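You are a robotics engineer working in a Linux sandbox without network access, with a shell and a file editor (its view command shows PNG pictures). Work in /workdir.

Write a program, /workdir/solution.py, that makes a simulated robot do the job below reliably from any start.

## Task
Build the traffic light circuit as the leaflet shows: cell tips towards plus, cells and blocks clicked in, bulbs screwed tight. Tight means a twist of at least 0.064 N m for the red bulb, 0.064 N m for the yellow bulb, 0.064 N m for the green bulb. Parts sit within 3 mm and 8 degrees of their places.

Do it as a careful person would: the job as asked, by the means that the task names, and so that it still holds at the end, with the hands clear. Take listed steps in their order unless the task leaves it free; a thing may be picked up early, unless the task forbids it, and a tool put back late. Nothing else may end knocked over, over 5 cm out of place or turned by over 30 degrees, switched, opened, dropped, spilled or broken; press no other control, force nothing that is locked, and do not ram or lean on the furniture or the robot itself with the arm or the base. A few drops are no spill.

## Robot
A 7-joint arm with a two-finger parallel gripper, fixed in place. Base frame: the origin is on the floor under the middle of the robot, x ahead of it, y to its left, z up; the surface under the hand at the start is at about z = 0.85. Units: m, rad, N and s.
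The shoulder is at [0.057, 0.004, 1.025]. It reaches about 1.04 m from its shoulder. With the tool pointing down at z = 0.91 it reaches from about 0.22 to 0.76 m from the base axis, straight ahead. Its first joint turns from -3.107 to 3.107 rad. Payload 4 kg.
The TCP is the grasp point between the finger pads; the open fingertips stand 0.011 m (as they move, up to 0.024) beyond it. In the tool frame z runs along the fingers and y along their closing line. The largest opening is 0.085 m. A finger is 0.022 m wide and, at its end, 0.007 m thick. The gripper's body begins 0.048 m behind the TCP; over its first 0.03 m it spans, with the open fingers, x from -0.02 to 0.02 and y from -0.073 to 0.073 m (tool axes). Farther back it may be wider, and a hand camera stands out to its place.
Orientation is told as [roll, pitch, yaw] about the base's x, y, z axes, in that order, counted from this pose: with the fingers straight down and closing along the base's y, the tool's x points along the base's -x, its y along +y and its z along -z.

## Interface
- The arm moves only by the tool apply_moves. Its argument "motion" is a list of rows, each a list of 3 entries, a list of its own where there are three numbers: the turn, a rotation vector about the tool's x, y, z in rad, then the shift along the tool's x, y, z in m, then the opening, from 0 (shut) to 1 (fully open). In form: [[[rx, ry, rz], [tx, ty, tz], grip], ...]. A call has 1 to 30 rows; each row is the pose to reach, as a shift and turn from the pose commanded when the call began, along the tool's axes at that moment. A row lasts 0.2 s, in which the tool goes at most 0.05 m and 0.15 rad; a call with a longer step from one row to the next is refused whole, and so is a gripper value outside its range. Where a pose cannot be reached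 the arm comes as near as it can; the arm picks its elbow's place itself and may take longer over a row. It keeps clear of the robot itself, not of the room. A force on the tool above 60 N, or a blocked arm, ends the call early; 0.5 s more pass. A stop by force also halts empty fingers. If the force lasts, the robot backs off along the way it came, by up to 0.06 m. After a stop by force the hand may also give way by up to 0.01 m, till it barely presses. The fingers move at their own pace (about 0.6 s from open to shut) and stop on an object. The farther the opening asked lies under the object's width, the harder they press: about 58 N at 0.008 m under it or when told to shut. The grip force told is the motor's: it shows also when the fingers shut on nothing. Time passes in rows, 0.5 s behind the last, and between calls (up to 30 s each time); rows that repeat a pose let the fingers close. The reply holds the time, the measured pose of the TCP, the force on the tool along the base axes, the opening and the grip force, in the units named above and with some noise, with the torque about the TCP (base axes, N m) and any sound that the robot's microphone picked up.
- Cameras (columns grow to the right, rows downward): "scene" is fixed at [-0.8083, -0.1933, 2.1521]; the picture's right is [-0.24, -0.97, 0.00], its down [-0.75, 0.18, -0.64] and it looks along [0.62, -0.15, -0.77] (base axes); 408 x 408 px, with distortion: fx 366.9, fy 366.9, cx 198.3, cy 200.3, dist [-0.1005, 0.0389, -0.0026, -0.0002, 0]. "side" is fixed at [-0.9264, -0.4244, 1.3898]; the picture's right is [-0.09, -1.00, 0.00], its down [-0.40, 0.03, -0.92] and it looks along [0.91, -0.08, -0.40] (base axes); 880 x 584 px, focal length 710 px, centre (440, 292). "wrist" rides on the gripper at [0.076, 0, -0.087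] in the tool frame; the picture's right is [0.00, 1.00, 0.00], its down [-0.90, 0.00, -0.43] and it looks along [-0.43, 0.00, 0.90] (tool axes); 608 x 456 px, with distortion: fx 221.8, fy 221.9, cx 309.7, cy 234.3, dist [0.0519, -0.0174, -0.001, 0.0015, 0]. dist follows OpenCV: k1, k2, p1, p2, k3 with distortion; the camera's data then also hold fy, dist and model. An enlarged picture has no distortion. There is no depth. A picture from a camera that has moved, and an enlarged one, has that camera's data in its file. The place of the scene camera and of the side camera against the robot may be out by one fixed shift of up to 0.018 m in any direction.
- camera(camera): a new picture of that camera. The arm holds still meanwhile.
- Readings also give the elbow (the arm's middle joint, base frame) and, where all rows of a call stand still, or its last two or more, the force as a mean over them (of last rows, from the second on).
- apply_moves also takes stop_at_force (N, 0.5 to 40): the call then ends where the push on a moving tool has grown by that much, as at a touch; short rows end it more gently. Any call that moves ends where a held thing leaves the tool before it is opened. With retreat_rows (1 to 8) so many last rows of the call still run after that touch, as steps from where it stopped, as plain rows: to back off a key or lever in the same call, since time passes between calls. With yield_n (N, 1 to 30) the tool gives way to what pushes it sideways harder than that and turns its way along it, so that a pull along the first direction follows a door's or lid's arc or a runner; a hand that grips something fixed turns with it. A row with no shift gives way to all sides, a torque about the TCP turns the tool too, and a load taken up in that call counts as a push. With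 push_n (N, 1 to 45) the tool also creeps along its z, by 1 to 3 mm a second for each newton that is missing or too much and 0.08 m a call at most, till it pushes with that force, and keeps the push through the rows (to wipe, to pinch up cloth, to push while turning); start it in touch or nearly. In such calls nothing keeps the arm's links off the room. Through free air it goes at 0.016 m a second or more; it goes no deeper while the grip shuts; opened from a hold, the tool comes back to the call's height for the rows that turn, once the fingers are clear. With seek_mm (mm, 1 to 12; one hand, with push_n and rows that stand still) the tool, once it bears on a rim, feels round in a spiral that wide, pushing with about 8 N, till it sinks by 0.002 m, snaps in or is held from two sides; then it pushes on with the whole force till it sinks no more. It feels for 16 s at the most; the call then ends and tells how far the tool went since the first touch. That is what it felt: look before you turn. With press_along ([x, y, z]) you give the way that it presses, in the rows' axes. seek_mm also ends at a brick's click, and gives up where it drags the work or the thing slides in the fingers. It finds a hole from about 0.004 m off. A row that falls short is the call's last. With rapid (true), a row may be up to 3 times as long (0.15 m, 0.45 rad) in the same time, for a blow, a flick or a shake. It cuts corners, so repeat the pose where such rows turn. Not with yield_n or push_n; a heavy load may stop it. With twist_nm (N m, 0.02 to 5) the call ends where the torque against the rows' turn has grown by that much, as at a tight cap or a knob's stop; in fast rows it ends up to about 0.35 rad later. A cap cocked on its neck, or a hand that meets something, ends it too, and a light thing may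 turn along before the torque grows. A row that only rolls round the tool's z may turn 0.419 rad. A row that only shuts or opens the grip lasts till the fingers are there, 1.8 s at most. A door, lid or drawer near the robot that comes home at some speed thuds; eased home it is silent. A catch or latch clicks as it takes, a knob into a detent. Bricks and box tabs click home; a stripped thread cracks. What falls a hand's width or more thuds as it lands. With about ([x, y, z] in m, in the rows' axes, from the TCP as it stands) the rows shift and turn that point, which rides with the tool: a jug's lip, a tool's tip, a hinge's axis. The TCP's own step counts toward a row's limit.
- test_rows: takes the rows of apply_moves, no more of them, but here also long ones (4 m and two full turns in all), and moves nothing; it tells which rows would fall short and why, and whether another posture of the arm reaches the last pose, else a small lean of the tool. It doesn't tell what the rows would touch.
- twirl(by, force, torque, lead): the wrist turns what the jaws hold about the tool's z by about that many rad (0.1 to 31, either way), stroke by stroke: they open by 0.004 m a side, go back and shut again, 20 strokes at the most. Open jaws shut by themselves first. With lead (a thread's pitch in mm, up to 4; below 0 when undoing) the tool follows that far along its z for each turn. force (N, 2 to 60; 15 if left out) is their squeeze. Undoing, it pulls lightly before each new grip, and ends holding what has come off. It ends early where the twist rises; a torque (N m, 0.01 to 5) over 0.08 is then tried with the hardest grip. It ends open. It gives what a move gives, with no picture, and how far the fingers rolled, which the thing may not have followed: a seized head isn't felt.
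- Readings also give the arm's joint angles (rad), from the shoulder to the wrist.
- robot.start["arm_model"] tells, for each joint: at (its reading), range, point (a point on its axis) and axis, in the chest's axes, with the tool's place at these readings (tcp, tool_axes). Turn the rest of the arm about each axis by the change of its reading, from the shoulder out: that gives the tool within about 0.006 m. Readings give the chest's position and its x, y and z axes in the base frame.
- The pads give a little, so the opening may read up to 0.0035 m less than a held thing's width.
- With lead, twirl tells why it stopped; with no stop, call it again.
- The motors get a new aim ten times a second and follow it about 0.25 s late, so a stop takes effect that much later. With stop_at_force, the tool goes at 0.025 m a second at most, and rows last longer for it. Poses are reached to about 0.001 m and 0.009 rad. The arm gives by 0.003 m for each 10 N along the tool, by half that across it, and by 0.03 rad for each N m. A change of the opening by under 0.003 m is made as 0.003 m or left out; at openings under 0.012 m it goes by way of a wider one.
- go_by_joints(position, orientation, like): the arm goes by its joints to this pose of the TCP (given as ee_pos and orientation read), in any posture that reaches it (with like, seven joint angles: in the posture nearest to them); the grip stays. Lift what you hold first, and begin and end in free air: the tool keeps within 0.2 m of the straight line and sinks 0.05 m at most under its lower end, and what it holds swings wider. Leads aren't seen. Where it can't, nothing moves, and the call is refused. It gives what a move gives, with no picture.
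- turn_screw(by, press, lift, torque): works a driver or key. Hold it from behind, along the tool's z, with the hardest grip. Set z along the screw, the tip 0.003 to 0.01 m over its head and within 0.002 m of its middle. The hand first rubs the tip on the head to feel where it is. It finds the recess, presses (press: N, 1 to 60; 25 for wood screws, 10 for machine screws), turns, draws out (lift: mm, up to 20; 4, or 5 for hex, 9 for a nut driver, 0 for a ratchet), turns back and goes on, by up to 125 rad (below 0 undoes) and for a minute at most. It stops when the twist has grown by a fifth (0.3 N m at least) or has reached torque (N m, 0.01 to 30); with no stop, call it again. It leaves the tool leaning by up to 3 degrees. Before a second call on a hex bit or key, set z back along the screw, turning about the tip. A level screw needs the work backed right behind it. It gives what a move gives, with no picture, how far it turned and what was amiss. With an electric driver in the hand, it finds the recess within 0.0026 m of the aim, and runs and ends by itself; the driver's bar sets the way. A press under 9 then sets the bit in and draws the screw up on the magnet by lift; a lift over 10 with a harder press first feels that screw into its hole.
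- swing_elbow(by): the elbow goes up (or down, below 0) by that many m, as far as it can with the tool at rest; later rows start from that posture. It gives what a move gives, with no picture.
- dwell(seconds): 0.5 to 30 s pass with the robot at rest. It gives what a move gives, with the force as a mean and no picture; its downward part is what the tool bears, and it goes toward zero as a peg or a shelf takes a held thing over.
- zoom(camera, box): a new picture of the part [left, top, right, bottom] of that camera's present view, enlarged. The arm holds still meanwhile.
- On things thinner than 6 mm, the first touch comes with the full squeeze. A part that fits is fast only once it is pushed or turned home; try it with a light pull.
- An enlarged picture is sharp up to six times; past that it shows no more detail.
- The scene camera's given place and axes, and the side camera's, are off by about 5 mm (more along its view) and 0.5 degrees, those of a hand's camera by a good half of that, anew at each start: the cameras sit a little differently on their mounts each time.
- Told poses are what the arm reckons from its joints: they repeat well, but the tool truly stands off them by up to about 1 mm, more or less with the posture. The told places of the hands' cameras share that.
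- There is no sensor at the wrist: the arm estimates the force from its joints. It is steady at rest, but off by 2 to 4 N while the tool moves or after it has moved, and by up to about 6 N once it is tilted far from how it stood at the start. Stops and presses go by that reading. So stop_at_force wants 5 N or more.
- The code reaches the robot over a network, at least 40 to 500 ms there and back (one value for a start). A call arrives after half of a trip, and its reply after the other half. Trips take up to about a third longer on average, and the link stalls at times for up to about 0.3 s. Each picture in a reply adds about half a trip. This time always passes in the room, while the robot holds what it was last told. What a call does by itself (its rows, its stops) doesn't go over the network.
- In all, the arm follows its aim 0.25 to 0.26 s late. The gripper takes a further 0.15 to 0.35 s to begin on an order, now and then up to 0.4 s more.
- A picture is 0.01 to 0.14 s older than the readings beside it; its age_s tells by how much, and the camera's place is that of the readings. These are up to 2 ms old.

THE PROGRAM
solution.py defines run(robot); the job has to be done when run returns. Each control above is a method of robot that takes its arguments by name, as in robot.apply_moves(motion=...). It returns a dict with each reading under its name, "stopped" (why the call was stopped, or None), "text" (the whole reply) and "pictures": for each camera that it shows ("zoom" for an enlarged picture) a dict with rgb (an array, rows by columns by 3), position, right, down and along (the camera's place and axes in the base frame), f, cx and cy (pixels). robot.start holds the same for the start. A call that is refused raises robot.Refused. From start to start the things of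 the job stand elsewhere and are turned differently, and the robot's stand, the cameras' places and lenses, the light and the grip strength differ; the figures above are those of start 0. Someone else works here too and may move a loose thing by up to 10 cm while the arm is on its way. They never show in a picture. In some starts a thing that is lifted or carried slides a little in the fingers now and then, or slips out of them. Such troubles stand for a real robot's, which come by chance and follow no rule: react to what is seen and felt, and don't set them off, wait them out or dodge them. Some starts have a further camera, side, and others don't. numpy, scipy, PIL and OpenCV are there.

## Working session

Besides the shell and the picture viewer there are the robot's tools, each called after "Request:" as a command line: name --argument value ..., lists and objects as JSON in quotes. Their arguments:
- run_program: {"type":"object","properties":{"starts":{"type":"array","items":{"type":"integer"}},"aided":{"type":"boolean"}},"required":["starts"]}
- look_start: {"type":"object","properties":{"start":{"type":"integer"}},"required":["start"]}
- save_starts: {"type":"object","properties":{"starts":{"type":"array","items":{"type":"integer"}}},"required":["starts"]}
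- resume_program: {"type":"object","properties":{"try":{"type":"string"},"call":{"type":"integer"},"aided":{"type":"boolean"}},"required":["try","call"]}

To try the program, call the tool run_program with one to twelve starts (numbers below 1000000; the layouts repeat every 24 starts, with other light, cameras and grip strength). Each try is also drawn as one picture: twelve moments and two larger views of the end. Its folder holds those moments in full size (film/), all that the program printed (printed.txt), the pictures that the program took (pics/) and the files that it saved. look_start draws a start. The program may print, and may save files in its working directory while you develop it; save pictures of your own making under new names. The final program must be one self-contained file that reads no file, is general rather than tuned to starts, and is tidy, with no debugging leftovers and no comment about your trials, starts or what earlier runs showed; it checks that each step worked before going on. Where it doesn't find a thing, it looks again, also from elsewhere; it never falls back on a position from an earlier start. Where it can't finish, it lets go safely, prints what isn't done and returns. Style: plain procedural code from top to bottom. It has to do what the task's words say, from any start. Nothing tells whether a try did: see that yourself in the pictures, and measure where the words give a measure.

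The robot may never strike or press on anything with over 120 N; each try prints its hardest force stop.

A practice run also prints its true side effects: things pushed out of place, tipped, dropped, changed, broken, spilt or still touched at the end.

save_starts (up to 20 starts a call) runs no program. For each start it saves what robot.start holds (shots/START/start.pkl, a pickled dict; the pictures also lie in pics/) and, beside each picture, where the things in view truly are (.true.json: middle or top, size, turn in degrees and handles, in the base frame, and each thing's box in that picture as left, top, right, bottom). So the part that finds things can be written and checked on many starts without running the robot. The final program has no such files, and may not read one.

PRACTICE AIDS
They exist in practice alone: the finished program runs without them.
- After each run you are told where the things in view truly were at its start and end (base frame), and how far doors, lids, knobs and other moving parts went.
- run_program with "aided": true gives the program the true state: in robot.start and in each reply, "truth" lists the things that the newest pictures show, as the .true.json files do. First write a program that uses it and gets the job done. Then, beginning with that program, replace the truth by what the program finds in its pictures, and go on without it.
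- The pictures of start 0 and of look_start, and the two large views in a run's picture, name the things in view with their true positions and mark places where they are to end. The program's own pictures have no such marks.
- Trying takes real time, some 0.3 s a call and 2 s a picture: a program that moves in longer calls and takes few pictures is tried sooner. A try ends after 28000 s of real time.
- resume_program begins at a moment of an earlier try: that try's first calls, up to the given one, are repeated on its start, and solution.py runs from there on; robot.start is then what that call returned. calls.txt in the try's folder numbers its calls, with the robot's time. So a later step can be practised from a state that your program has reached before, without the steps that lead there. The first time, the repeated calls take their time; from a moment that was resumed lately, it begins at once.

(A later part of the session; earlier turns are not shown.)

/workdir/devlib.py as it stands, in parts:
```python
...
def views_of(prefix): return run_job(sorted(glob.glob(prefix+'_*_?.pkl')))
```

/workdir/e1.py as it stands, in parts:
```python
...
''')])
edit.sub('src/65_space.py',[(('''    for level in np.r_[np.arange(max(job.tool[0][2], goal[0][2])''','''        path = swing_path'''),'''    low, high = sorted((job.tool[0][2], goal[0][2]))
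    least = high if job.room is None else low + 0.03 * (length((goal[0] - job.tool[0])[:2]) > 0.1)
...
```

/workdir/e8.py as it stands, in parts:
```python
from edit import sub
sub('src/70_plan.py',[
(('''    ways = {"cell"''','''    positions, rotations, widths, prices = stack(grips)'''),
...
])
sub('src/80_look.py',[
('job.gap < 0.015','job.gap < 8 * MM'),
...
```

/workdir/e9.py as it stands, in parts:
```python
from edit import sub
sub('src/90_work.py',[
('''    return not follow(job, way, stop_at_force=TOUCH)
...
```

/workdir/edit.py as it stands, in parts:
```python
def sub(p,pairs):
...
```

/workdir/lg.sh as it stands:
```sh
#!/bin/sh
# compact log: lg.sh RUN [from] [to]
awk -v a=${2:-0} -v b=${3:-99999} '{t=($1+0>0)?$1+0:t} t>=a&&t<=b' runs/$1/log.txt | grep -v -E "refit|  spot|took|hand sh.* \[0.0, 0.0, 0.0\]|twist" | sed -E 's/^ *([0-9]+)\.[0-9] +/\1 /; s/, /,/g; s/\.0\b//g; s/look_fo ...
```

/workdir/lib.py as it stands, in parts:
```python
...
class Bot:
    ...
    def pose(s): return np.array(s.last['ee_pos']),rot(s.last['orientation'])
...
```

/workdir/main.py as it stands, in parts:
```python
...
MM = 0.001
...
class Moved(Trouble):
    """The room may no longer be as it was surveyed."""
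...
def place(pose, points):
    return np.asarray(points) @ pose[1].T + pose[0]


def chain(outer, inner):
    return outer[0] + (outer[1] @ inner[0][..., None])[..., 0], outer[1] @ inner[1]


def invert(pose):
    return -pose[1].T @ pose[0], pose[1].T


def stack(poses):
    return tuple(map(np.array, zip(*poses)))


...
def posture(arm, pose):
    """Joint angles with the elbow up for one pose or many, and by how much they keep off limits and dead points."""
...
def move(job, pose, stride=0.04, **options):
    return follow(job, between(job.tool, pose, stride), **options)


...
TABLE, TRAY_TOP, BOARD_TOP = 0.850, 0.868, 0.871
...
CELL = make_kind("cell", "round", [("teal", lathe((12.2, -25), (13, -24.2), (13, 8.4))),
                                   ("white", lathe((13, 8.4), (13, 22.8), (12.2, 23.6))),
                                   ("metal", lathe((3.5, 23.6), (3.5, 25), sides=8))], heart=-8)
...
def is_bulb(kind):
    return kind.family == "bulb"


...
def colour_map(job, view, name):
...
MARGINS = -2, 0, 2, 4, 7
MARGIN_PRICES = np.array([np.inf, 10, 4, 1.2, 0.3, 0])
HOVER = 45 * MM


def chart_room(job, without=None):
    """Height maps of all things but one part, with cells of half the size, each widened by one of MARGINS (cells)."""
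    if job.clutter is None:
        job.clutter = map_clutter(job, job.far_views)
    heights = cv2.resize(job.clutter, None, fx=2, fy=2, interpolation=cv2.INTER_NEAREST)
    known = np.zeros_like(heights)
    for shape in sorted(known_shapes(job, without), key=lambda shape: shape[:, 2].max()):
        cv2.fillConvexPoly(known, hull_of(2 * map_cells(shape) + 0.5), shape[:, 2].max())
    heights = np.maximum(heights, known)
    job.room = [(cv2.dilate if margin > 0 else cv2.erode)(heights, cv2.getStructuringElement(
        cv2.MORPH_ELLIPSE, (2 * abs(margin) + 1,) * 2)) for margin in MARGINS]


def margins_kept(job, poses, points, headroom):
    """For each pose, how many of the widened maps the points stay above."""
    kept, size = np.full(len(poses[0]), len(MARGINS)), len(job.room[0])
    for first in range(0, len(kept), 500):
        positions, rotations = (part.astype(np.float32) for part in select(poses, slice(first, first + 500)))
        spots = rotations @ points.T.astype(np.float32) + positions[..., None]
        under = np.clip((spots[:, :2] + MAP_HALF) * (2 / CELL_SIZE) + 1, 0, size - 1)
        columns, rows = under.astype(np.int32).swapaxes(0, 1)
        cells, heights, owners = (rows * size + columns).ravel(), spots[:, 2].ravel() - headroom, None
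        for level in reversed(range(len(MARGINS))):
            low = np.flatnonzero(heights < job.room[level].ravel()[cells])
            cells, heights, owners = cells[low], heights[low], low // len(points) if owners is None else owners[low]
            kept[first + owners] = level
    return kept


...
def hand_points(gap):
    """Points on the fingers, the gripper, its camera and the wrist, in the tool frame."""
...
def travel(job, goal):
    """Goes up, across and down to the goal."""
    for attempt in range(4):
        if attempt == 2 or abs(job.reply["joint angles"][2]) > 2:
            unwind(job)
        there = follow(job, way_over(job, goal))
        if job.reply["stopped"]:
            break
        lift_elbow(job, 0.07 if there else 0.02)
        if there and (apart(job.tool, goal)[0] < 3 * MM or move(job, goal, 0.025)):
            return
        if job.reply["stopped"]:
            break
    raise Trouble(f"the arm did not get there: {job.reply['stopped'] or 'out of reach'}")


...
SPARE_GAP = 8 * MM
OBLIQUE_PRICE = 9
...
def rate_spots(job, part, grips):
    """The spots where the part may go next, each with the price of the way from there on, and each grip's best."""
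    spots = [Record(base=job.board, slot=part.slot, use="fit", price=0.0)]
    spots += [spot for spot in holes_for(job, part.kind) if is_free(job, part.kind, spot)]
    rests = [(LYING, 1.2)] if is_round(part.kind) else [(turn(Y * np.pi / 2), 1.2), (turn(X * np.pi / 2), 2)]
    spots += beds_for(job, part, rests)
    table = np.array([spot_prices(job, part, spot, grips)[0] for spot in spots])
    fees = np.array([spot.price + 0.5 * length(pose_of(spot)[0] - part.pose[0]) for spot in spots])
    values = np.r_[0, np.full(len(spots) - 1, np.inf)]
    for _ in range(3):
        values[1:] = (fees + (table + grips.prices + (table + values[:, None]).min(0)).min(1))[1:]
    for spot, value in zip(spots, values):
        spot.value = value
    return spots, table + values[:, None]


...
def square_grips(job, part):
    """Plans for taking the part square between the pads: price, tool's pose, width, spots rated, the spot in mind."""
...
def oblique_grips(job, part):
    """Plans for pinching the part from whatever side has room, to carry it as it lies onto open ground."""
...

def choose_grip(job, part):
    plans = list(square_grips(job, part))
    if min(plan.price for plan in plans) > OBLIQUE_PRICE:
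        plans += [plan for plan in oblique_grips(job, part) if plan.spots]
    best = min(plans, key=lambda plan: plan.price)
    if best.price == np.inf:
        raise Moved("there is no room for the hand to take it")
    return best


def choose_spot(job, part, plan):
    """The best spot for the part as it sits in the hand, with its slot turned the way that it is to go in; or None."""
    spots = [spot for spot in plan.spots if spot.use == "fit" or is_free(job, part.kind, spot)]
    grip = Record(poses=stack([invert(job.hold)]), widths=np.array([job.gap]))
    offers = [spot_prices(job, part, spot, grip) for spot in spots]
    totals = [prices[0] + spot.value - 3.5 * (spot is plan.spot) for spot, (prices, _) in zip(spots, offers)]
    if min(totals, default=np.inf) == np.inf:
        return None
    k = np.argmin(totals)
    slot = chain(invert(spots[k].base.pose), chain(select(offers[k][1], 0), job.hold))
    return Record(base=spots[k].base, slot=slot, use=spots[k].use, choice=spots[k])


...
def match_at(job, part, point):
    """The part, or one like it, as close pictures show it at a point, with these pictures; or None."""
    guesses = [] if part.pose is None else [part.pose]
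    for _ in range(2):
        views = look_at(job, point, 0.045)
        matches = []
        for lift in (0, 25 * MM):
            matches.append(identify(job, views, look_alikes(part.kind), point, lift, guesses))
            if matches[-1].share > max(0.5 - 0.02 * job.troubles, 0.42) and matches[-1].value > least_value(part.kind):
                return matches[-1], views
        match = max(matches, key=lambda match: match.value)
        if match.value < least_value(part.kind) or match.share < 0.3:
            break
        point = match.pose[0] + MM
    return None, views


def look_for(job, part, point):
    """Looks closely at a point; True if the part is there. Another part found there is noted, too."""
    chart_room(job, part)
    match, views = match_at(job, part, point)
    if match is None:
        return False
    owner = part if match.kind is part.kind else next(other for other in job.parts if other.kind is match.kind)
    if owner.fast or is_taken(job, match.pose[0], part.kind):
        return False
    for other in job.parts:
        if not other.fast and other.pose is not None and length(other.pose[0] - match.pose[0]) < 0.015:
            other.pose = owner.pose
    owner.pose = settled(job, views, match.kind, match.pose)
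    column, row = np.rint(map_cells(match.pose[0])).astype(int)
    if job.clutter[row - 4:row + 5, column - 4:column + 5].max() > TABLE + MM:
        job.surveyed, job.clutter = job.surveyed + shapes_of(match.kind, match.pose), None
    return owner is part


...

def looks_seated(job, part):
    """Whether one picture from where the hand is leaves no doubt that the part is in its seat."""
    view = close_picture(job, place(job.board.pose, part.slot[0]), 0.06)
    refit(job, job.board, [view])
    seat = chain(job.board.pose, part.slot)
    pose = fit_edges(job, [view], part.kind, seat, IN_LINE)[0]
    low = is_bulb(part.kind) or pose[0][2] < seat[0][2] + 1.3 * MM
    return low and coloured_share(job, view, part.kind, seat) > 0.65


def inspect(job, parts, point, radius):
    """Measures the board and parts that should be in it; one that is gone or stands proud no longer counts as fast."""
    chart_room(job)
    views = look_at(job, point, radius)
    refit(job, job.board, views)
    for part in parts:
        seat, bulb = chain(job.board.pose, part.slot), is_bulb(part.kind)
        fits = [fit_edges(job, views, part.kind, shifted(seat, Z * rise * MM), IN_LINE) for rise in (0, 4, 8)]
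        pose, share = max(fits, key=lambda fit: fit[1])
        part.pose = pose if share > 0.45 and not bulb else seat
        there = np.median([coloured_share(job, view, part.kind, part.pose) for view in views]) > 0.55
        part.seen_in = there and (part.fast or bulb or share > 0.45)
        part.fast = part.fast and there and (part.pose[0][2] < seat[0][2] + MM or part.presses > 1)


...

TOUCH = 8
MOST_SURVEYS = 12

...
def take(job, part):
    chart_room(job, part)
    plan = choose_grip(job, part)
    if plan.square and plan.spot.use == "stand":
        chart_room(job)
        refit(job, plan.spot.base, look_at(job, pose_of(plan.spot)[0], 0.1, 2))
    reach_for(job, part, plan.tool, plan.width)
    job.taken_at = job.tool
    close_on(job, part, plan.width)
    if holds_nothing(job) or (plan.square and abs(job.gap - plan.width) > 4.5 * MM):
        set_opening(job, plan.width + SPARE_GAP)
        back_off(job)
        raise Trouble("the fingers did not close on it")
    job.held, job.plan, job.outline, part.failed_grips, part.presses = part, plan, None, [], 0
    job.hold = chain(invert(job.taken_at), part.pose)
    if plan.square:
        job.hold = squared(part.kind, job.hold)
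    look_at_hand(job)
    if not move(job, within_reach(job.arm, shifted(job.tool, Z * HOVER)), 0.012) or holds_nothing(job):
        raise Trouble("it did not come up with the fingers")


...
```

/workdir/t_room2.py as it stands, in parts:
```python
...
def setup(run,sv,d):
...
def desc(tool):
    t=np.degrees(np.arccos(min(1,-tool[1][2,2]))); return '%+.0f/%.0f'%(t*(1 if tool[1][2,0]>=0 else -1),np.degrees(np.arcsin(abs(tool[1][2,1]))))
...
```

Request:
run_program --starts '[112,136]' --aided true

```text
start 112: the program ran to its end; ended at 335 s after 219 calls; force stops 0; side effects: lights holder red is still touched; picture: runs/031_start112/film.png
truly, at the start (base frame, m): circuit board middle [0.445, -0.375, 0.871], turned -135.0 degrees; round cell middle [0.305, -0.787, 0.863], turned -153.0 degrees; round cell middle [0.197, -0.48, 0.881], turned 55.0 degrees; fuse block middle [0.145, -0.598, 0.875], turned -135.0 degrees; red bulb holder middle [0.807, -0.2, 0.865], turned -45.0 degrees; yellow bulb holder middle [0.577, -0.306, 0.866], turned -135.0 degrees; green bulb holder middle [0.746, -0.152, 0.879], turned -135.0 degrees; red bulb middle [0.283, -0.622, 0.877], turned -135.0 degrees; yellow bulb middle [0.306, -0.44, 0.864], turned 163.0 degrees; green bulb middle [0.384, -0.617, 0.864], turned 29.0 degrees; red button block middle [0.555, -0.187, 0.876], turned -135.0 degrees; yellow button block middle [0.668, -0.074, 0.876], turned -135.0 degrees; green button block middle [0.514, -0.119, 0.865], turned 120.0 degrees; bulb board middle [0.24, -0.58, 0.862], turned -135.0 degrees
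truly, at the end (base frame, m): circuit board middle [0.445, -0.375, 0.871], turned -135.0 degrees; round cell middle [0.473, -0.444, 0.887], turned -135.0 degrees; round cell middle [0.514, -0.402, 0.887], turned -135.0 degrees; fuse block middle [0.377, -0.441, 0.878], turned 45.0 degrees; red bulb holder middle [0.612, -0.13, 0.939], turned 86.0 degrees; yellow bulb holder middle [0.577, -0.306, 0.866], turned -135.0 degrees; green bulb holder middle [0.746, -0.152, 0.879], turned -135.0 degrees; red bulb middle [0.283, -0.622, 0.877], turned -135.0 degrees; yellow bulb middle [0.306, -0.44, 0.864], turned 163.0 degrees; green bulb middle [0.384, -0.617, 0.864], turned 29.0 degrees; red button block middle [0.555, -0.187, 0.876], turned -135.0 degrees; yellow button block middle [0.668, -0.074, 0.876], turned -135.0 degrees; green button block middle [0.514, -0.119, 0.865], turned 120.0 degrees; plug block board middle [0.651, -0.17, 0.859], turned -135.0 degrees; parcel tape roll middle [0.877, -0.255, 0.874], turned 45.0 degrees; board marker middle [0.605, -0.435, 0.859], turned 49.0 degrees
CAP

start 136: the program ran to its end; ended at 331 s after 227 calls; force stops 0; side effects: lights holder red is still touched; picture: runs/031_start136/film.png
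truly, at the start (base frame, m): circuit board middle [0.445, -0.375, 0.871], turned -135.0 degrees; round cell middle [0.305, -0.787, 0.863], turned -153.0 degrees; round cell middle [0.197, -0.48, 0.881], turned 55.0 degrees; fuse block middle [0.145, -0.598, 0.875], turned -135.0 degrees; red bulb holder middle [0.807, -0.2, 0.865], turned -45.0 degrees; yellow bulb holder middle [0.577, -0.306, 0.866], turned -135.0 degrees; green bulb holder middle [0.746, -0.152, 0.879], turned -135.0 degrees; red bulb middle [0.283, -0.622, 0.877], turned -135.0 degrees; yellow bulb middle [0.306, -0.44, 0.864], turned 163.0 degrees; green bulb middle [0.384, -0.617, 0.864], turned 29.0 degrees; red button block middle [0.555, -0.188, 0.876], turned -135.0 degrees; yellow button block middle [0.668, -0.074, 0.876], turned -135.0 degrees; green button block middle [0.514, -0.119, 0.865], turned 120.0 degrees; bulb board middle [0.24, -0.58, 0.862], turned -135.0 degrees
truly, at the end (base frame, m): circuit board middle [0.445, -0.375, 0.871], turned -135.0 degrees; round cell middle [0.473, -0.444, 0.887], turned -135.0 degrees; round cell middle [0.514, -0.403, 0.887], turned -135.0 degrees; fuse block middle [0.376, -0.441, 0.878], turned 45.0 degrees; red bulb holder middle [0.612, -0.13, 0.941], turned 64.0 degrees; yellow bulb holder middle [0.577, -0.306, 0.866], turned -135.0 degrees; green bulb holder middle [0.746, -0.152, 0.879], turned -135.0 degrees; red bulb middle [0.283, -0.622, 0.878], turned -135.0 degrees; yellow bulb middle [0.306, -0.44, 0.864], turned 163.0 degrees; green bulb middle [0.384, -0.617, 0.864], turned 29.0 degrees; red button block middle [0.555, -0.188, 0.876], turned -135.0 degrees; yellow button block middle [0.668, -0.074, 0.876], turned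 -135.0 degrees; green button block middle [0.514, -0.119, 0.865], turned 120.0 degrees; plug block board middle [0.651, -0.17, 0.859], turned -135.0 degrees; parcel tape roll middle [0.877, -0.255, 0.874], turned 45.0 degrees; board marker middle [0.604, -0.435, 0.859], turned 49.0 degrees
CAP
```

```bash
cd /workdir; for s in 112 136; do ./lg.sh 031_start$s | grep -E "calib|survey|LF round|grip|reached|seated round" | head -14; done; ./lg.sh 026_start16 | grep -E "LF round|grip" | head -4; sed -n '/def run_job/,/^def /p' devlib.py; cat runs/030_start112/pics/0[0-9][0-9]_zoom.json | head -c 600; ls runs/030_start112/pics | grep png | sed -n 1,75p | tr '\n' ' '
```

```text
45 calibrate 0.94 [445.9,-376,871] [-3,2.3,2.9] [-0.08 0.48 -0.17]
92 calibrate 0.87 [445.8,-375.8,871] [-2.4,1.1,1.9] [-0.35 0.34 -0.11]
92 survey [[240.3,-580.5],[651.2,-170.3]] missing []
134 LF round cell True sh0.84 v1748 tilt89 r0.50 [-0.1,-0.7,0] err[0,-1,0] tt0 d001
134 grip 1.5 w26 +1/0 m4 > fit
147 reached sh0.98 [0,0.1,-0.2] d002
168 seated round cell True fast c0.78 dz1.2 err[-1,-3,0] tt1 d005
177 LF round cell True sh0.57 v1333 tilt86 r0.82 [-3,0.3,2.6] err[-3,-1,2] tt45 d006
177 grip 15.3 w26 +35/30 m1 > lay
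190 reached sh0.85 [1.1,-0.1,0.4] d007
220 LF round cell True sh0.86 v1678 tilt88 r0.64 [-1.9,3.7,-5.8] err[-1,-1,-1] tt0 d010
220 grip 1.2 w26 +2/0 m5 > fit
230 reached sh0.90 [0.8,0.3,-0.2] d011
250 seated round cell True fast c0.80 dz0.3 err[0,0,0] tt1 d014
45 calibrate 0.97 [445.5,-375.3,871] [-2.2,-0.9,0.2] [-0.43 0.41 -0.2 ]
92 calibrate 0.98 [445.5,-375.3,871] [-1.2,-0.9,0.2] [-0.43 0.19 0.02]
92 survey [[240.3,-579.9],[650.9,-170.7]] missing []
134 LF round cell True sh0.89 v1792 tilt89 r0.50 [-0.1,-0.8,0.8] err[0,-1,0] tt0 d001
134 grip 1.5 w26 +1/0 m4 > fit
146 reached sh0.98 [-0.1,0.9,-0.7] d002
168 seated round cell True fast c0.76 dz0.8 err[-1,-1,0] tt0 d005
177 LF round cell True sh0.86 v1683 tilt88 r0.82 [-0,-0.5,-0.9] err[0,0,0] tt45 d006
177 grip 24 w53 +25/0 m1 > OBLIQUE
187 reached sh0.89 [0,0.3,0.3] d007
212 LF round cell True sh0.90 v1698 tilt89 r0.62 [2.2,-1.5,0.6] err[0,-1,0] tt15 d010
212 grip 1.2 w26 +1/0 m5 > fit
222 reached sh0.99 [0,0.3,-0.8] d011
240 seated round cell True fast c0.80 dz0.3 err[0,0,0] tt17 d014
132 LF round cell True sh0.75 v1526 tilt88 r0.82 [-0.8,-0.4,0] err[2,0,0] tt45 d001
132 grip 15.7 w53 -25/0 m3 > OBLIQUE
181 LF round cell True sh0.88 v1633 tilt88 r0.64 [-1.2,0.8,0.9] err[2,0,0] tt15 d005
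181 grip 2.4 w26 -2/0 m3 > fit
def run_job(files):
    "offline job and views from the pictures that dev_run saved"
    import main as m
    vs=[load(f) for f in files]; v=vs[0]
    job=Record(balance=v.balance,held=None)
    job.board=Record(pose=v.bases[0],half=m.BOARD_HALF,markers=[m.print_marks],name='board')
    job.trays=[Record(pose=p,plan=pl,half=m.TRAY_HALF,markers=[m.rim_marks,m.hole_marks],name='tray',boxes=[((*-m.TRAY_HALF,-.018),(*m.TRAY_HALF,0))]) for p,pl in zip(v.bases[1:],(m.BULB_TRAY,m.PLUG_TRAY))]
    return job,vs
def views_of(prefix): return run_job(sorted(glob.glob(prefix+'_*_?.pkl')))
{"position": [0.4231, -0.3532, 1.3266], "right": [-0.6984, -0.7158, -0.0011], "down": [-0.6953, 0.6779, 0.2388], "along": [-0.1702, 0.1676, -0.9711], "f": 545.5, "cx": 306.6, "cy": 443.8, "age_s": 0.101}{"position": [0.4193, -0.3498, 1.1396], "right": [-0.6971, -0.717, 0.0003], "down": [-0.7139, 0.6941, 0.0935], "along": [-0.0672, 0.065, -0.9956], "f": 485.4, "cx": 306.3, "cy": 377.2, "age_s": 0.119}{"position": [0.4822, -0.2725, 1.1401], "right": [0.9898, -0.1428, 0.0004], "down": [-0.1291, -0.8937, 0.4298], "along": [-0.061, -0.4254, -0.903], "f": 558.6, "cx": 336.8, "cy": 265.2, "age_s": 0.000_scene.png 000_side.png 000_wrist.png 005_wrist.png 007_wrist.png 010_wrist.png 013_zoom.png 016_zoom.png 021_zoom.png 027_zoom.png 030_wrist.png 031_zoom.png 033_wrist.png 034_zoom.png 036_wrist.png 037_zoom.png 041_wrist.png 042_zoom.png 045_wrist.png 046_zoom.png 050_wrist.png 051_zoom.png 053_wrist.png 054_zoom.png 057_wrist.png 058_zoom.png 060_wrist.png 061_zoom.png 063_wrist.png 064_zoom.png 067_wrist.png 068_zoom.png 070_wrist.png 071_zoom.png 073_wrist.png 074_zoom.png 077_wrist.png 078_zoom.png 080_wrist.png 081_zoom.png 083_wrist.png 084_zoom.png 087_wrist.png 088_zoom.png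 090_wrist.png 091_zoom.png 093_wrist.png 094_zoom.png 099_zoom.png 1001_wrist.png 1002_zoom.png 1005_wrist.png 1006_zoom.png 1009_wrist.png 1010_zoom.png 1013_wrist.png 1014_zoom.png 1017_wrist.png 1018_zoom.png 1021_wrist.png 1022_zoom.png 1025_wrist.png 1026_zoom.png 1029_wrist.png 102_zoom.png 1030_zoom.png 1033_wrist.png 1034_zoom.png 1038_wrist.png 1039_zoom.png 1042_wrist.png 1043_zoom.png 1048_zoom.png 1052_zoom.png 1055_zoom.png 
```

```bash
cd /workdir; python3 - <<'EOF'
import cv2,numpy as np
ims=[]
for s in ('031_start112','031_start136'):
    im=cv2.imread(f'runs/{s}/map1.jpg'); print(im.shape); ims.append(im[:330,800:1300])
row1=np.hstack(ims)
z=[cv2.resize(cv2.imread(f),(333,250)) for f in ['runs/030_start112/pics/%s'%n for n in sorted([n for n in __import__('os').listdir('runs/030_start112/pics') if n.endswith('zoom.png') and 120<int(n.split('_')[0])<140],key=lambda n:int(n.split('_')[0]))[:3]]]
row2=np.hstack(z); row2=cv2.resize(row2,(row1.shape[1],250))
cv2.imwrite('pics/m.png',np.vstack([row1,row2]))
EOF
ls runs/030_start112/pics | grep png | awk -F_ '$1>95 && $1<150' | sort -n | tr '\n' ' '
```

```text
(451, 813, 3)
(451, 813, 3)
099_zoom.png 102_zoom.png 106_zoom.png 111_zoom.png 114_zoom.png 122_zoom.png 132_zoom.png 134_zoom.png 137_zoom.png 140_zoom.png 143_wrist.png 144_zoom.png 148_wrist.png 149_zoom.png 
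```

View /workdir/pics/m.png

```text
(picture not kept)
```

```bash
cd /workdir; python3 - <<'EOF'
import cv2,numpy as np
ims=[cv2.resize(cv2.imread(f'runs/{s}/map1.jpg')[0:250,480:813],(600,450),interpolation=cv2.INTER_NEAREST) for s in ('031_start112','031_start136')]
row2=np.hstack([cv2.resize(cv2.imread('runs/030_start112/pics/%s'%n),(400,300)) for n in ('134_zoom.png','137_zoom.png','140_zoom.png')])
cv2.imwrite('pics/m.png',np.vstack([np.hstack(ims),row2]))
EOF
```

```text
(no output)
```

View /workdir/pics/m.png

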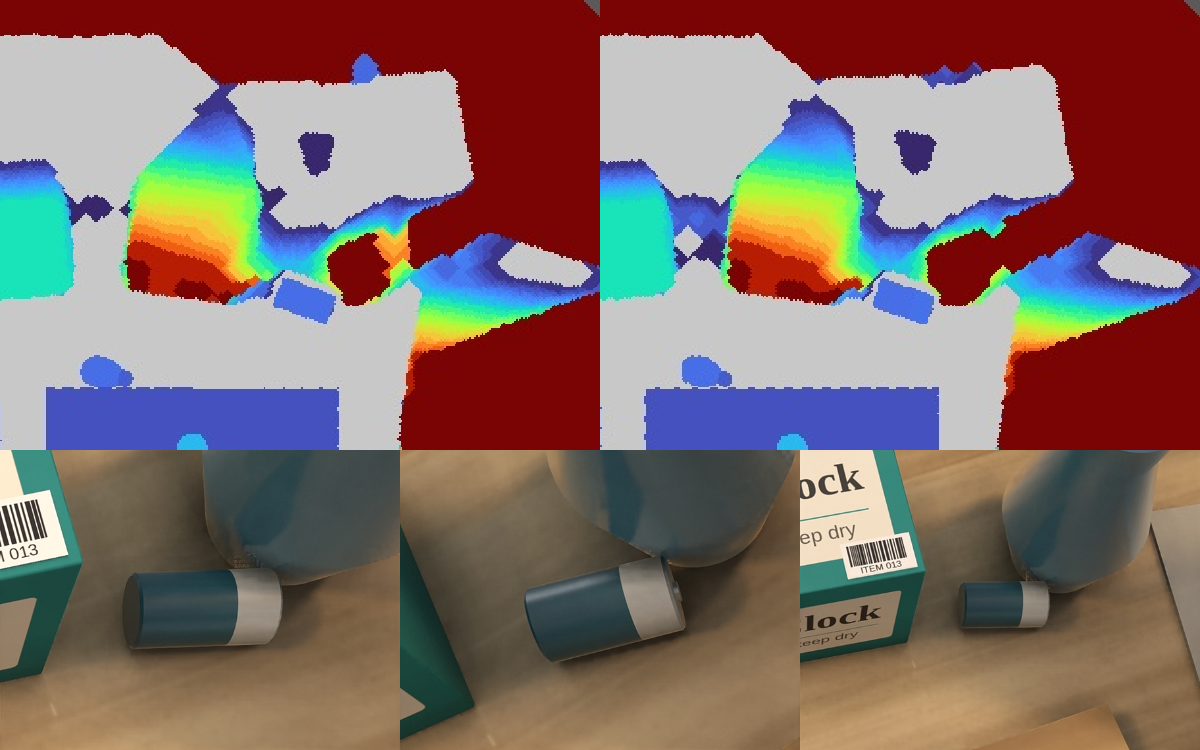

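```bash
cd /workdir; cat > t_slack.py <<'EOF'
import sys,time,numpy as np,cv2,main as m,devlib
from main import *
from t_room2 import setup,desc
ims=[]
for a in sys.argv[1:]:
    run,sv,d=a.split(':'); job,part=setup(run,sv,d); full=job.clutter.copy()
    for slack in (0,10,20,30,45):
        job.clutter=np.maximum(full-slack*MM,TABLE).astype(np.float32); chart_room(job,part); t=time.time()
        try:
            p=choose_grip(job,part)
            print(a,slack,'%.1f w%.0f %s m%d'%(p.price,p.width*1000,desc(p.tool),margins_kept(job,stack([p.tool]),hand_points(p.width+SPARE_GAP),.0014)[0]),p.square,(chain(invert(p.tool),part.pose)[0]*1000).round(),'spare %.2f'%posture(job.arm,p.tool)[1],'%.0fs'%(time.time()-t))
        except Trouble: print(a,slack,'none')
    _,vs=devlib.views_of(f'runs/{run}/{d}')
    ims.append(np.hstack([cv2.resize(np.uint8(v.rgb*(0.5+0.5*(colour_map(job,v,'table')>0.5))[...,None]+np.array([0,0,90])*(colour_map(job,v,'table')<=0.5)[...,None]),(400,300)) for v in vs]))
cv2.imwrite('pics/m.png',np.vstack(ims)[...,::-1])
EOF
python3 t_slack.py 031_start112:sv1:d006 031_start136:sv1:d006 026_start16:sv1:d001
```

```text
031_start112:sv1:d006 0 15.2 w26 +32/30 m1 True [-17.  -0.  20.] spare 0.50 1s
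031_start112:sv1:d006 10 15.2 w26 +32/30 m1 True [-17.  -0.  20.] spare 0.50 1s
031_start112:sv1:d006 20 15.2 w26 +32/30 m1 True [-17.  -0.  20.] spare 0.50 1s
031_start112:sv1:d006 30 9.2 w26 +32/30 m2 True [-17.  -0.  20.] spare 0.50 1s
031_start112:sv1:d006 45 9.2 w26 +32/30 m2 True [-17.  -0.  20.] spare 0.50 1s
031_start136:sv1:d006 0 24.0 w53 +25/0 m1 False [10.  1. 16.] spare 0.36 1s
031_start136:sv1:d006 10 24.0 w53 +25/0 m1 False [10.  1. 16.] spare 0.36 1s
031_start136:sv1:d006 20 24.0 w53 +25/0 m1 False [10.  1. 16.] spare 0.36 1s
031_start136:sv1:d006 30 24.0 w53 +25/0 m1 False [10.  1. 16.] spare 0.36 1s
031_start136:sv1:d006 45 24.0 w53 +25/0 m1 False [10.  1. 16.] spare 0.36 1s
026_start16:sv1:d001 0 24.1 w53 +25/0 m1 False [10.  1. 16.] spare 0.36 1s
026_start16:sv1:d001 10 24.1 w53 +25/0 m1 False [10.  1. 16.] spare 0.36 1s
026_start16:sv1:d001 20 24.1 w53 +25/0 m1 False [10.  1. 16.] spare 0.36 1s
026_start16:sv1:d001 30 24.1 w53 +25/0 m1 False [10.  1. 16.] spare 0.36 1s
026_start16:sv1:d001 45 24.1 w53 +25/0 m1 False [10.  1. 16.] spare 0.36 1s
```

View /workdir/pics/m.png

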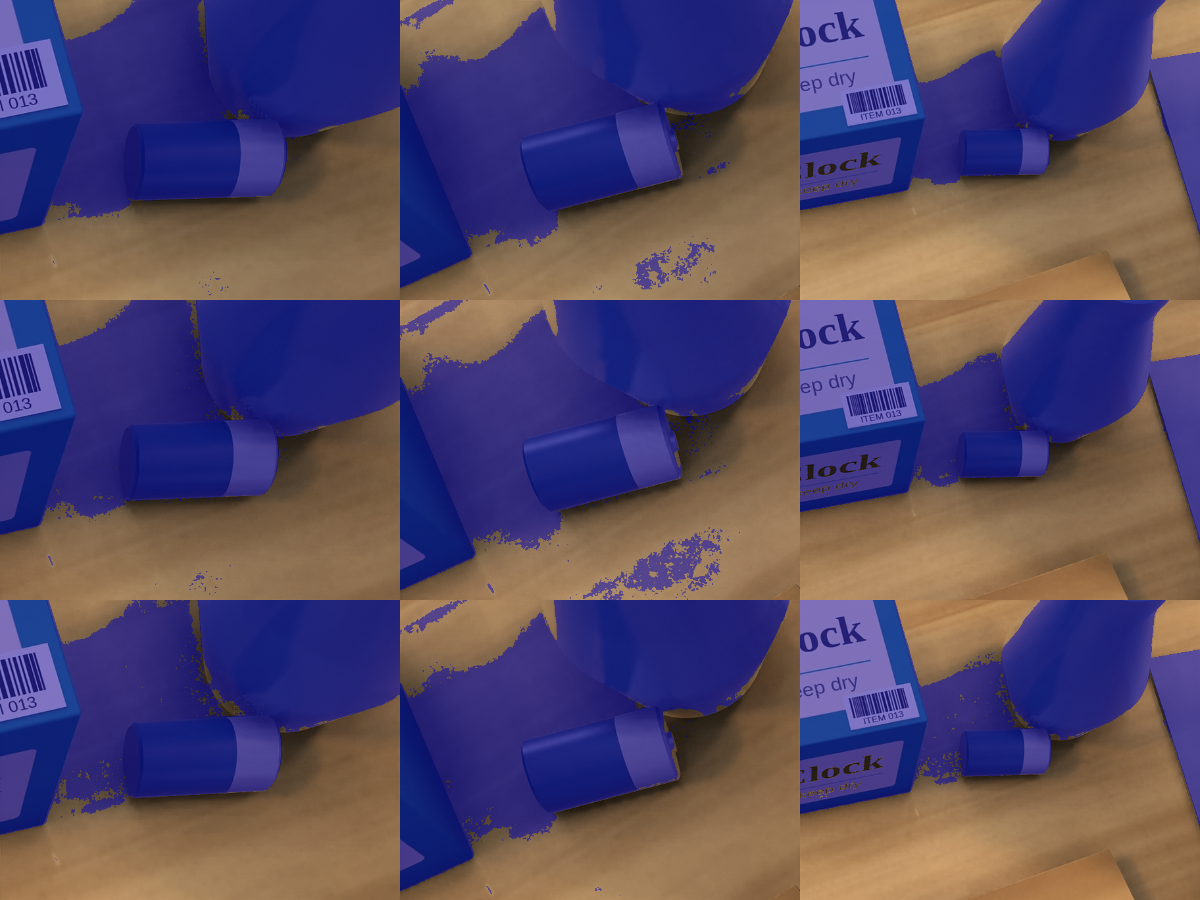

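```bash
cd /workdir; sed -e 's/for slack in (0,10,20,30,45)/for slack in (0,1,2,3,4)/' -e 's/job.clutter=np.maximum(full-slack\*MM,TABLE).astype(np.float32)/job.clutter=cv2.erode(full,cv2.getStructuringElement(cv2.MORPH_ELLIPSE,(2*slack+1,)*2))/' t_slack.py > t_slack2.py; python3 t_slack2.py 031_start112:sv1:d006 031_start136:sv1:d006 026_start16:sv1:d001; grep -h -E "grip (1[0-9]|2[0-9]|9)\." runs/02[6-9]_*/log.txt -H | sed 's/runs.//; s/.log.txt//; s/  */ /g'
```

```text
031_start112:sv1:d006 0 15.2 w26 +32/30 m1 True [-17.  -0.  20.] spare 0.50 1s
031_start112:sv1:d006 1 9.2 w26 +32/30 m2 True [-17.  -0.  20.] spare 0.50 1s
031_start112:sv1:d006 2 6.4 w26 +32/30 m3 True [-17.  -0.  20.] spare 0.50 1s
031_start112:sv1:d006 3 5.5 w26 +32/30 m4 True [-17.  -0.  20.] spare 0.50 1s
031_start112:sv1:d006 4 5.5 w26 +32/30 m4 True [-17.   0.  20.] spare 0.42 1s
031_start136:sv1:d006 0 24.0 w53 +25/0 m1 False [10.  1. 16.] spare 0.36 1s
031_start136:sv1:d006 1 24.0 w53 +25/0 m1 False [10.  1. 16.] spare 0.36 1s
031_start136:sv1:d006 2 16.2 w50 +30/2 m1 True [ 0.  0. 17.] spare 0.51 1s
031_start136:sv1:d006 3 10.2 w50 +30/2 m2 True [ 0.  0. 17.] spare 0.51 1s
031_start136:sv1:d006 4 7.4 w50 +30/2 m3 True [ 0.  0. 17.] spare 0.51 1s
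026_start16:sv1:d001 0 24.1 w53 +25/0 m1 False [10.  1. 16.] spare 0.36 1s
026_start16:sv1:d001 1 16.1 w50 +30/2 m1 True [-0. -0. 17.] spare 0.50 1s
026_start16:sv1:d001 2 10.1 w50 +30/2 m2 True [-0. -0. 17.] spare 0.50 1s
026_start16:sv1:d001 3 7.5 w50 +30/2 m3 True [ 4. -0. 17.] spare 0.53 1s
026_start16:sv1:d001 4 5.9 w50 +40/2 m3 True [ 0.  0. 17.] spare 0.08 1s
026_start16: 132.9 grip 15.7 w53 -25/0 m3 > OBLIQUE
026_start16: 703.7 grip 11.9 w44 +0/0 m3 > OBLIQUE
026_start33: 837.0 grip 10.1 w42 +25/0 m4 > OBLIQUE
027_start35: 977.9 grip 9.7 w42 +0/0 m5 > OBLIQUE
027_start39: 356.6 grip 9.2 w49 +25/0 m5 > OBLIQUE
028_start28: 592.4 grip 9.0 w50 +0/0 m5 > OBLIQUE
028_start42: 454.8 grip 15.2 w43 +0/0 m3 > OBLIQUE
028_start42:1821.2 grip 9.0 w42 +0/0 m5 > OBLIQUE
029_start27: 878.6 grip 10.8 w44 +0/0 m4 > OBLIQUE
029_start27:1066.4 grip 9.7 w45 +0/0 m4 > OBLIQUE
029_start45: 912.4 grip 9.4 w45 +19/4 m4 > lay
029_start46: 457.3 grip 9.0 w50 +0/0 m5 > OBLIQUE
029_start47: 717.6 grip 11.0 w45 +17/17 m3 > lay
029_start47: 748.2 grip 11.9 w44 +0/0 m3 > OBLIQUE
```

```bash
cd /workdir; awk '$2>2380{print $1,$2,$4}' runs/030_start112/calls.txt | awk '{if($3!=p){printf "%s@%s:%s ",$1,int($2),substr($3,1,3)}; p=$3}'; echo; python3 - <<'EOF'
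import cv2,numpy as np,os
d='runs/030_start112/pics/'
f=sorted([n for n in os.listdir(d) if n.endswith('zoom.png')],key=lambda n:int(n.split('_')[0]))[-20:]
ims=[]
for n in f:
    im=cv2.resize(cv2.imread(d+n),(280,210)); cv2.putText(im,n[:4],(3,18),0,0.6,(255,255,255),2); ims.append(im)
cv2.imwrite('pics/m.png',np.vstack([np.hstack(ims[i:i+5]) for i in range(0,20,5)]))
EOF
```

```text
1585@2382:app 1587@2383:cam 1588@2383:zoo 1589@2385:app 1591@2386:cam 1592@2386:zoo 1593@2389:app 1594@2390:swi 1595@2391:app 1596@2391:cam 1597@2391:zoo 1598@2393:app 1599@2394:swi 1600@2395:app 1601@2395:cam 1602@2395:zoo 1603@2397:app 1604@2399:swi 1605@2399:cam 1606@2399:zoo 1607@2401:app 1609@2403:cam 1610@2403:zoo 1611@2404:app 1613@2406:cam 1614@2406:zoo 1615@2408:app 1617@2409:cam 1618@2410:zoo 1619@2412:app 1621@2413:cam 1622@2413:zoo 1623@2415:app 1625@2416:cam 1626@2416:zoo 1627@2417:app 1629@2419:cam 1630@2419:zoo 1631@2421:app 1633@2422:cam 1634@2422:zoo 1635@2425:app 1637@2427:cam 1638@2427:zoo 1639@2429:app 1641@2430:cam 1642@2430:zoo 1643@2432:app 1645@2433:cam 1646@2433:zoo 1647@2435:app 1649@2436:cam 1650@2436:zoo 1651@2438:app 1653@2439:cam 1654@2439:zoo 1655@2441:app 1657@2442:cam 1658@2443:zoo 1659@2466:app 1661@2467:zoo 1662@2469:app 1664@2471:zoo 1665@2473:app 1666@2473:zoo 1667@2483:app 1669@2484:zoo 1670@2486:app 1672@2487:zoo 1673@2490:app 1674@2490:zoo 1675@2495:app 1677@2496:zoo 1678@2499:app 1679@2499:zoo 1680@2502:app 1682@2503:zoo 1683@2505:app 1686@2509:zoo 1687@2512:app 1689@2514:zoo 1690@2516:app 1693@2525:zoo 1694@2529:app 1698@2533:zoo 1699@2535:app 1701@2536:zoo 1702@2539:app 1704@2539:zoo 1705@2542:app 1708@2547:zoo 1709@2549:app 1711@2551:zoo 1712@2552:app 1715@2556:zoo 1716@2559:app 1724@2566:zoo 1725@2570:app 1726@2570:zoo 1727@2572:app 1729@2573:zoo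 1730@2575:app 1731@2575:zoo 1732@2578:app 
```

View /workdir/pics/m.png

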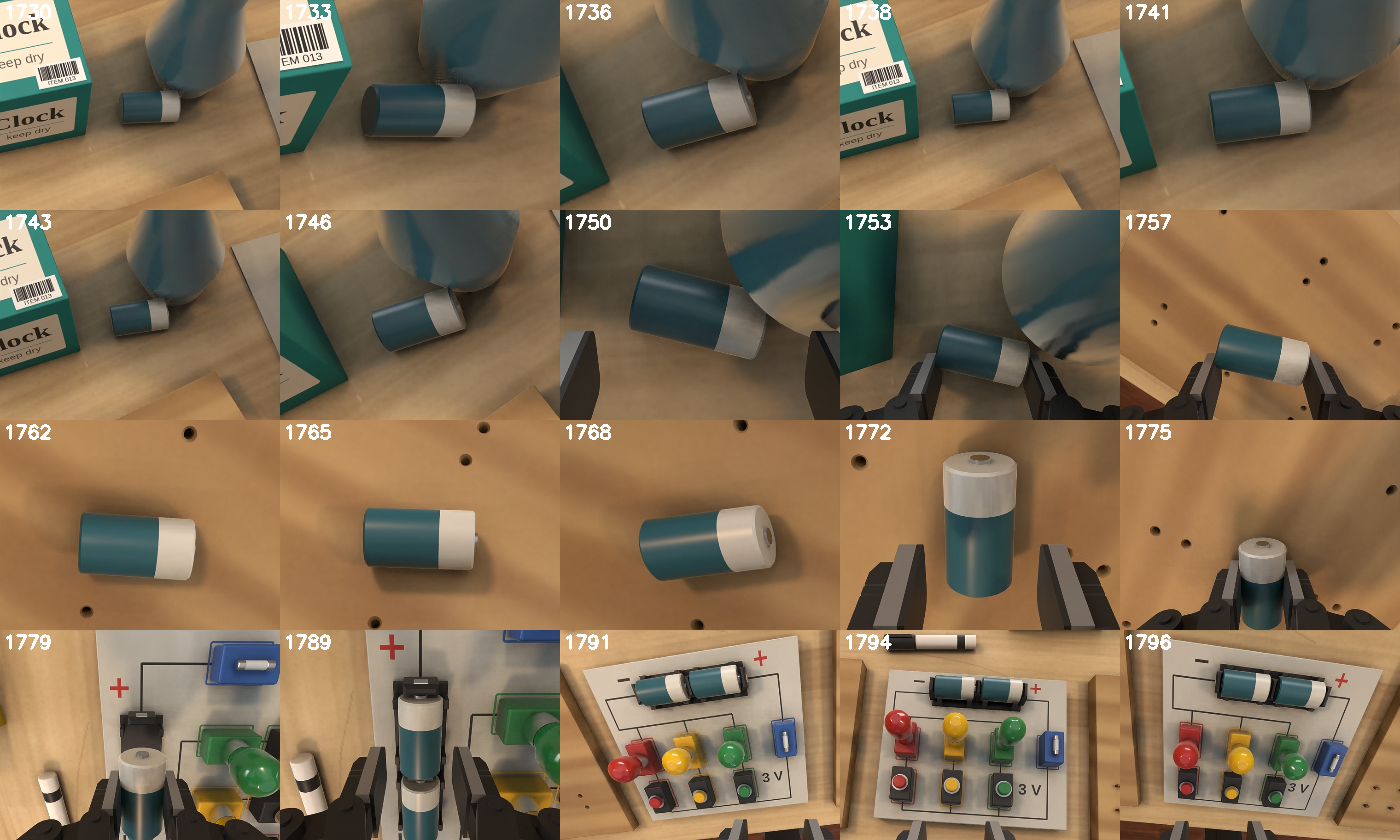

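```bash
cd /workdir; python3 - <<'EOF'
import glob,re,collections,numpy as np
I=collections.defaultdict(list); S=collections.defaultdict(list)
for f in sorted(glob.glob('runs/02[6-9]_*/log.txt')+glob.glob('runs/031_*/log.txt')):
    for l in open(f):
        k=next((k for k in('cell','fuse','holder','button') if k in l),None)
        if not k: continue
        m=re.search(r'inspect .* (in|NOT IN) (fast)? ?\[(.*?)\]',l)
        if m:
            z=float(m[3].split(',')[2]); I[k].append(z)
            if not m[2] or m[1]!='in': print(f[5:16],l.strip()[:90])
        m=re.search(r'seated .* (True|False) (fast)? ?c([\d.]+) dz([-\d.]+)',l)
        if m:
            S[k].append(float(m[4]))
            if m[1]=='False' or not m[2]: print(f[5:16],l.strip()[:100])
for n,D in(('inspect',I),('seated',S)):
    for k,v in D.items(): print(n,k,len(v),np.percentile(v,[0,10,50,90,97,100]).round(1))
EOF
```

```text
027_start34 419.5 seated yellow holder False fast c0.91 dz3.8 err[0, 0, -2] tt0 d034
028_start28 225.9 seated round cell False fast c0.77 dz1.3 err[0, 0, 0] tt61 d013
028_start42 209.5 seated round cell False fast c0.79 dz1.6 err[0, -1, 0] tt2 d005
028_start43 168.1 seated round cell False fast c0.77 dz1.5 err[-1, 0, -1] tt2 d005
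028_start44 181.2 seated round cell False fast c0.77 dz1.5 err[-1, -2, 0] tt2 d005
029_start45 176.1 seated round cell False fast c0.85 dz1.8 err[1, -2, -1] tt10 d005
029_start49 441.2 seated red holder False fast c0.98 dz1.6 err[-1, 0, 0] tt0 d025
029_start49 722.8 seated green holder False fast c0.90 dz1.4 err[-1, 0, 0] tt0 d043
inspect cell 55 [-1.5 -0.7 -0.1  0.6  0.7  0.9]
inspect fuse 25 [-0.9 -0.8 -0.3  0.1  0.3  0.4]
inspect button 76 [-2.  -0.8 -0.   0.6  0.9  1.1]
inspect holder 7 [-0.5 -0.5 -0.2  0.5  1.   1.2]
seated cell 52 [-2.4 -0.3  0.7  1.5  1.6  1.8]
seated fuse 26 [-0.9 -0.8 -0.6 -0.4 -0.4 -0.3]
seated holder 72 [-1.  -0.4  0.   0.7  1.4  3.8]
seated button 68 [-2.  -1.5 -1.  -0.7 -0.5 -0.4]
```

```bash
cd /workdir; cat > e12.py <<'EOF'
from edit import sub
sub('src/65_space.py',[
('''HOVER = 45 * MM


def chart_room(job, without=None):
    """Height maps of all things but one part, with cells of half the size, each widened by one of MARGINS (cells)."""
''','''HOVER = 45 * MM
TOUCH = 8


def widened(heights, cells):
    disc = cv2.getStructuringElement(cv2.MORPH_ELLIPSE, (2 * abs(cells) + 1,) * 2)
    return (cv2.dilate if cells > 0 else cv2.erode)(heights, disc)


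def chart_room(job, without=None, trim=0):
    """Height maps of all things but one part, with cells of half the size, each widened by one of MARGINS (cells)."""
'''),
('cv2.resize(job.clutter, None,','cv2.resize(widened(job.clutter, -trim), None,'),
(('    job.room = [(cv2.dilate','\n\n\ndef margins_kept'),'    job.room = [widened(heights, margin) for margin in MARGINS]'),
('''    """Goes up, across and down to the goal."""
''','''    """Goes up, across and down to the goal, feeling its way down where there is little room."""
    tight = job.room is not None and margins_kept(job, stack([goal]), hand_points(job.gap), 0)[0] < 3
    guard = {"stop_at_force": TOUCH} if tight else {}
'''),
('move(job, goal, 0.025)):','move(job, goal, 0.025, **guard)):'),
])
sub('src/70_plan.py',[
(('def choose_grip(job, part):','def choose_spot'),'''def choose_grip(job, part):
    """The best plan. The map draws unknown things too wide, so they are trimmed where there is no room otherwise."""
    for trim in range(min(3 + job.troubles, 7)):
        chart_room(job, part, trim)
        plans = list(square_grips(job, part))
        if min(plan.price for plan in plans) > OBLIQUE_PRICE:
            plans += [plan for plan in oblique_grips(job, part) if plan.spots]
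        best = min(plans, key=lambda plan: plan.price)
        if best.price < np.inf:
            return best
    raise Moved("there is no room for the hand to take it")


'''),
])
sub('src/80_look.py',[
('''def looks_seated(job, part):
''','''def stands_proud(job, part, pose, slack):
    """Whether the pose is too high over the part's seat; a cell that is not clicked in stands far higher than a block."""
    return pose[0][2] - place(job.board.pose, part.slot[0])[2] > slack + MM * (part.kind is CELL)


def looks_seated(job, part):
'''),
('low = is_bulb(part.kind) or pose[0][2] < seat[0][2] + 1.3 * MM','low = is_bulb(part.kind) or not stands_proud(job, part, pose, 1.3 * MM)'),
('(part.pose[0][2] < seat[0][2] + MM or part.presses > 1)','(part.presses > 1 or not stands_proud(job, part, part.pose, MM))'),
('''"""Whether the pose is too high over the part's seat; a cell that is not clicked in stands far higher than a block."""''','''"""Whether the pose is too high over the part's seat; a loose cell stands far higher than a loose block."""'''),
])
sub('src/90_work.py',[
('TOUCH = 8\n',''),
('''    chart_room(job, part)
    plan = choose_grip(job, part)
''','''    plan = choose_grip(job, part)
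'''),
('''        for _ in range(2):
            if not all''','''        for _ in range(3):
            if not all'''),
])
EOF
python3 e12.py; sed -i 's/^CAP=330/CAP=2900/' dev_run.py; ./mkdev.sh; sed -n '/^def widened/,/^def margins_kept/p' main.py; sed -n '/^def choose_grip/,/^def choose_spot/p' main.py | tail -5; python3 t_room2.py 031_start136 sv1:d006; awk 'length>120{print FNR}' main.py
```

```text
def widened(heights, cells):
    disc = cv2.getStructuringElement(cv2.MORPH_ELLIPSE, (2 * abs(cells) + 1,) * 2)
    return (cv2.dilate if cells > 0 else cv2.erode)(heights, disc)


def chart_room(job, without=None, trim=0):
    """Height maps of all things but one part, with cells of half the size, each widened by one of MARGINS (cells)."""
    if job.clutter is None:
        job.clutter = map_clutter(job, job.far_views)
    heights = cv2.resize(widened(job.clutter, -trim), None, fx=2, fy=2, interpolation=cv2.INTER_NEAREST)
    known = np.zeros_like(heights)
    for shape in sorted(known_shapes(job, without), key=lambda shape: shape[:, 2].max()):
        cv2.fillConvexPoly(known, hull_of(2 * map_cells(shape) + 0.5), shape[:, 2].max())
    heights = np.maximum(heights, known)
    job.room = [widened(heights, margin) for margin in MARGINS]


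def margins_kept(job, poses, points, headroom):
            return best
    raise Moved("there is no room for the hand to take it")


def choose_spot(job, part, plan):
sv1:d006 ('24.0 w53 +25/0 m1', array([10.,  1., 16.]), 'spare 0.36')
```

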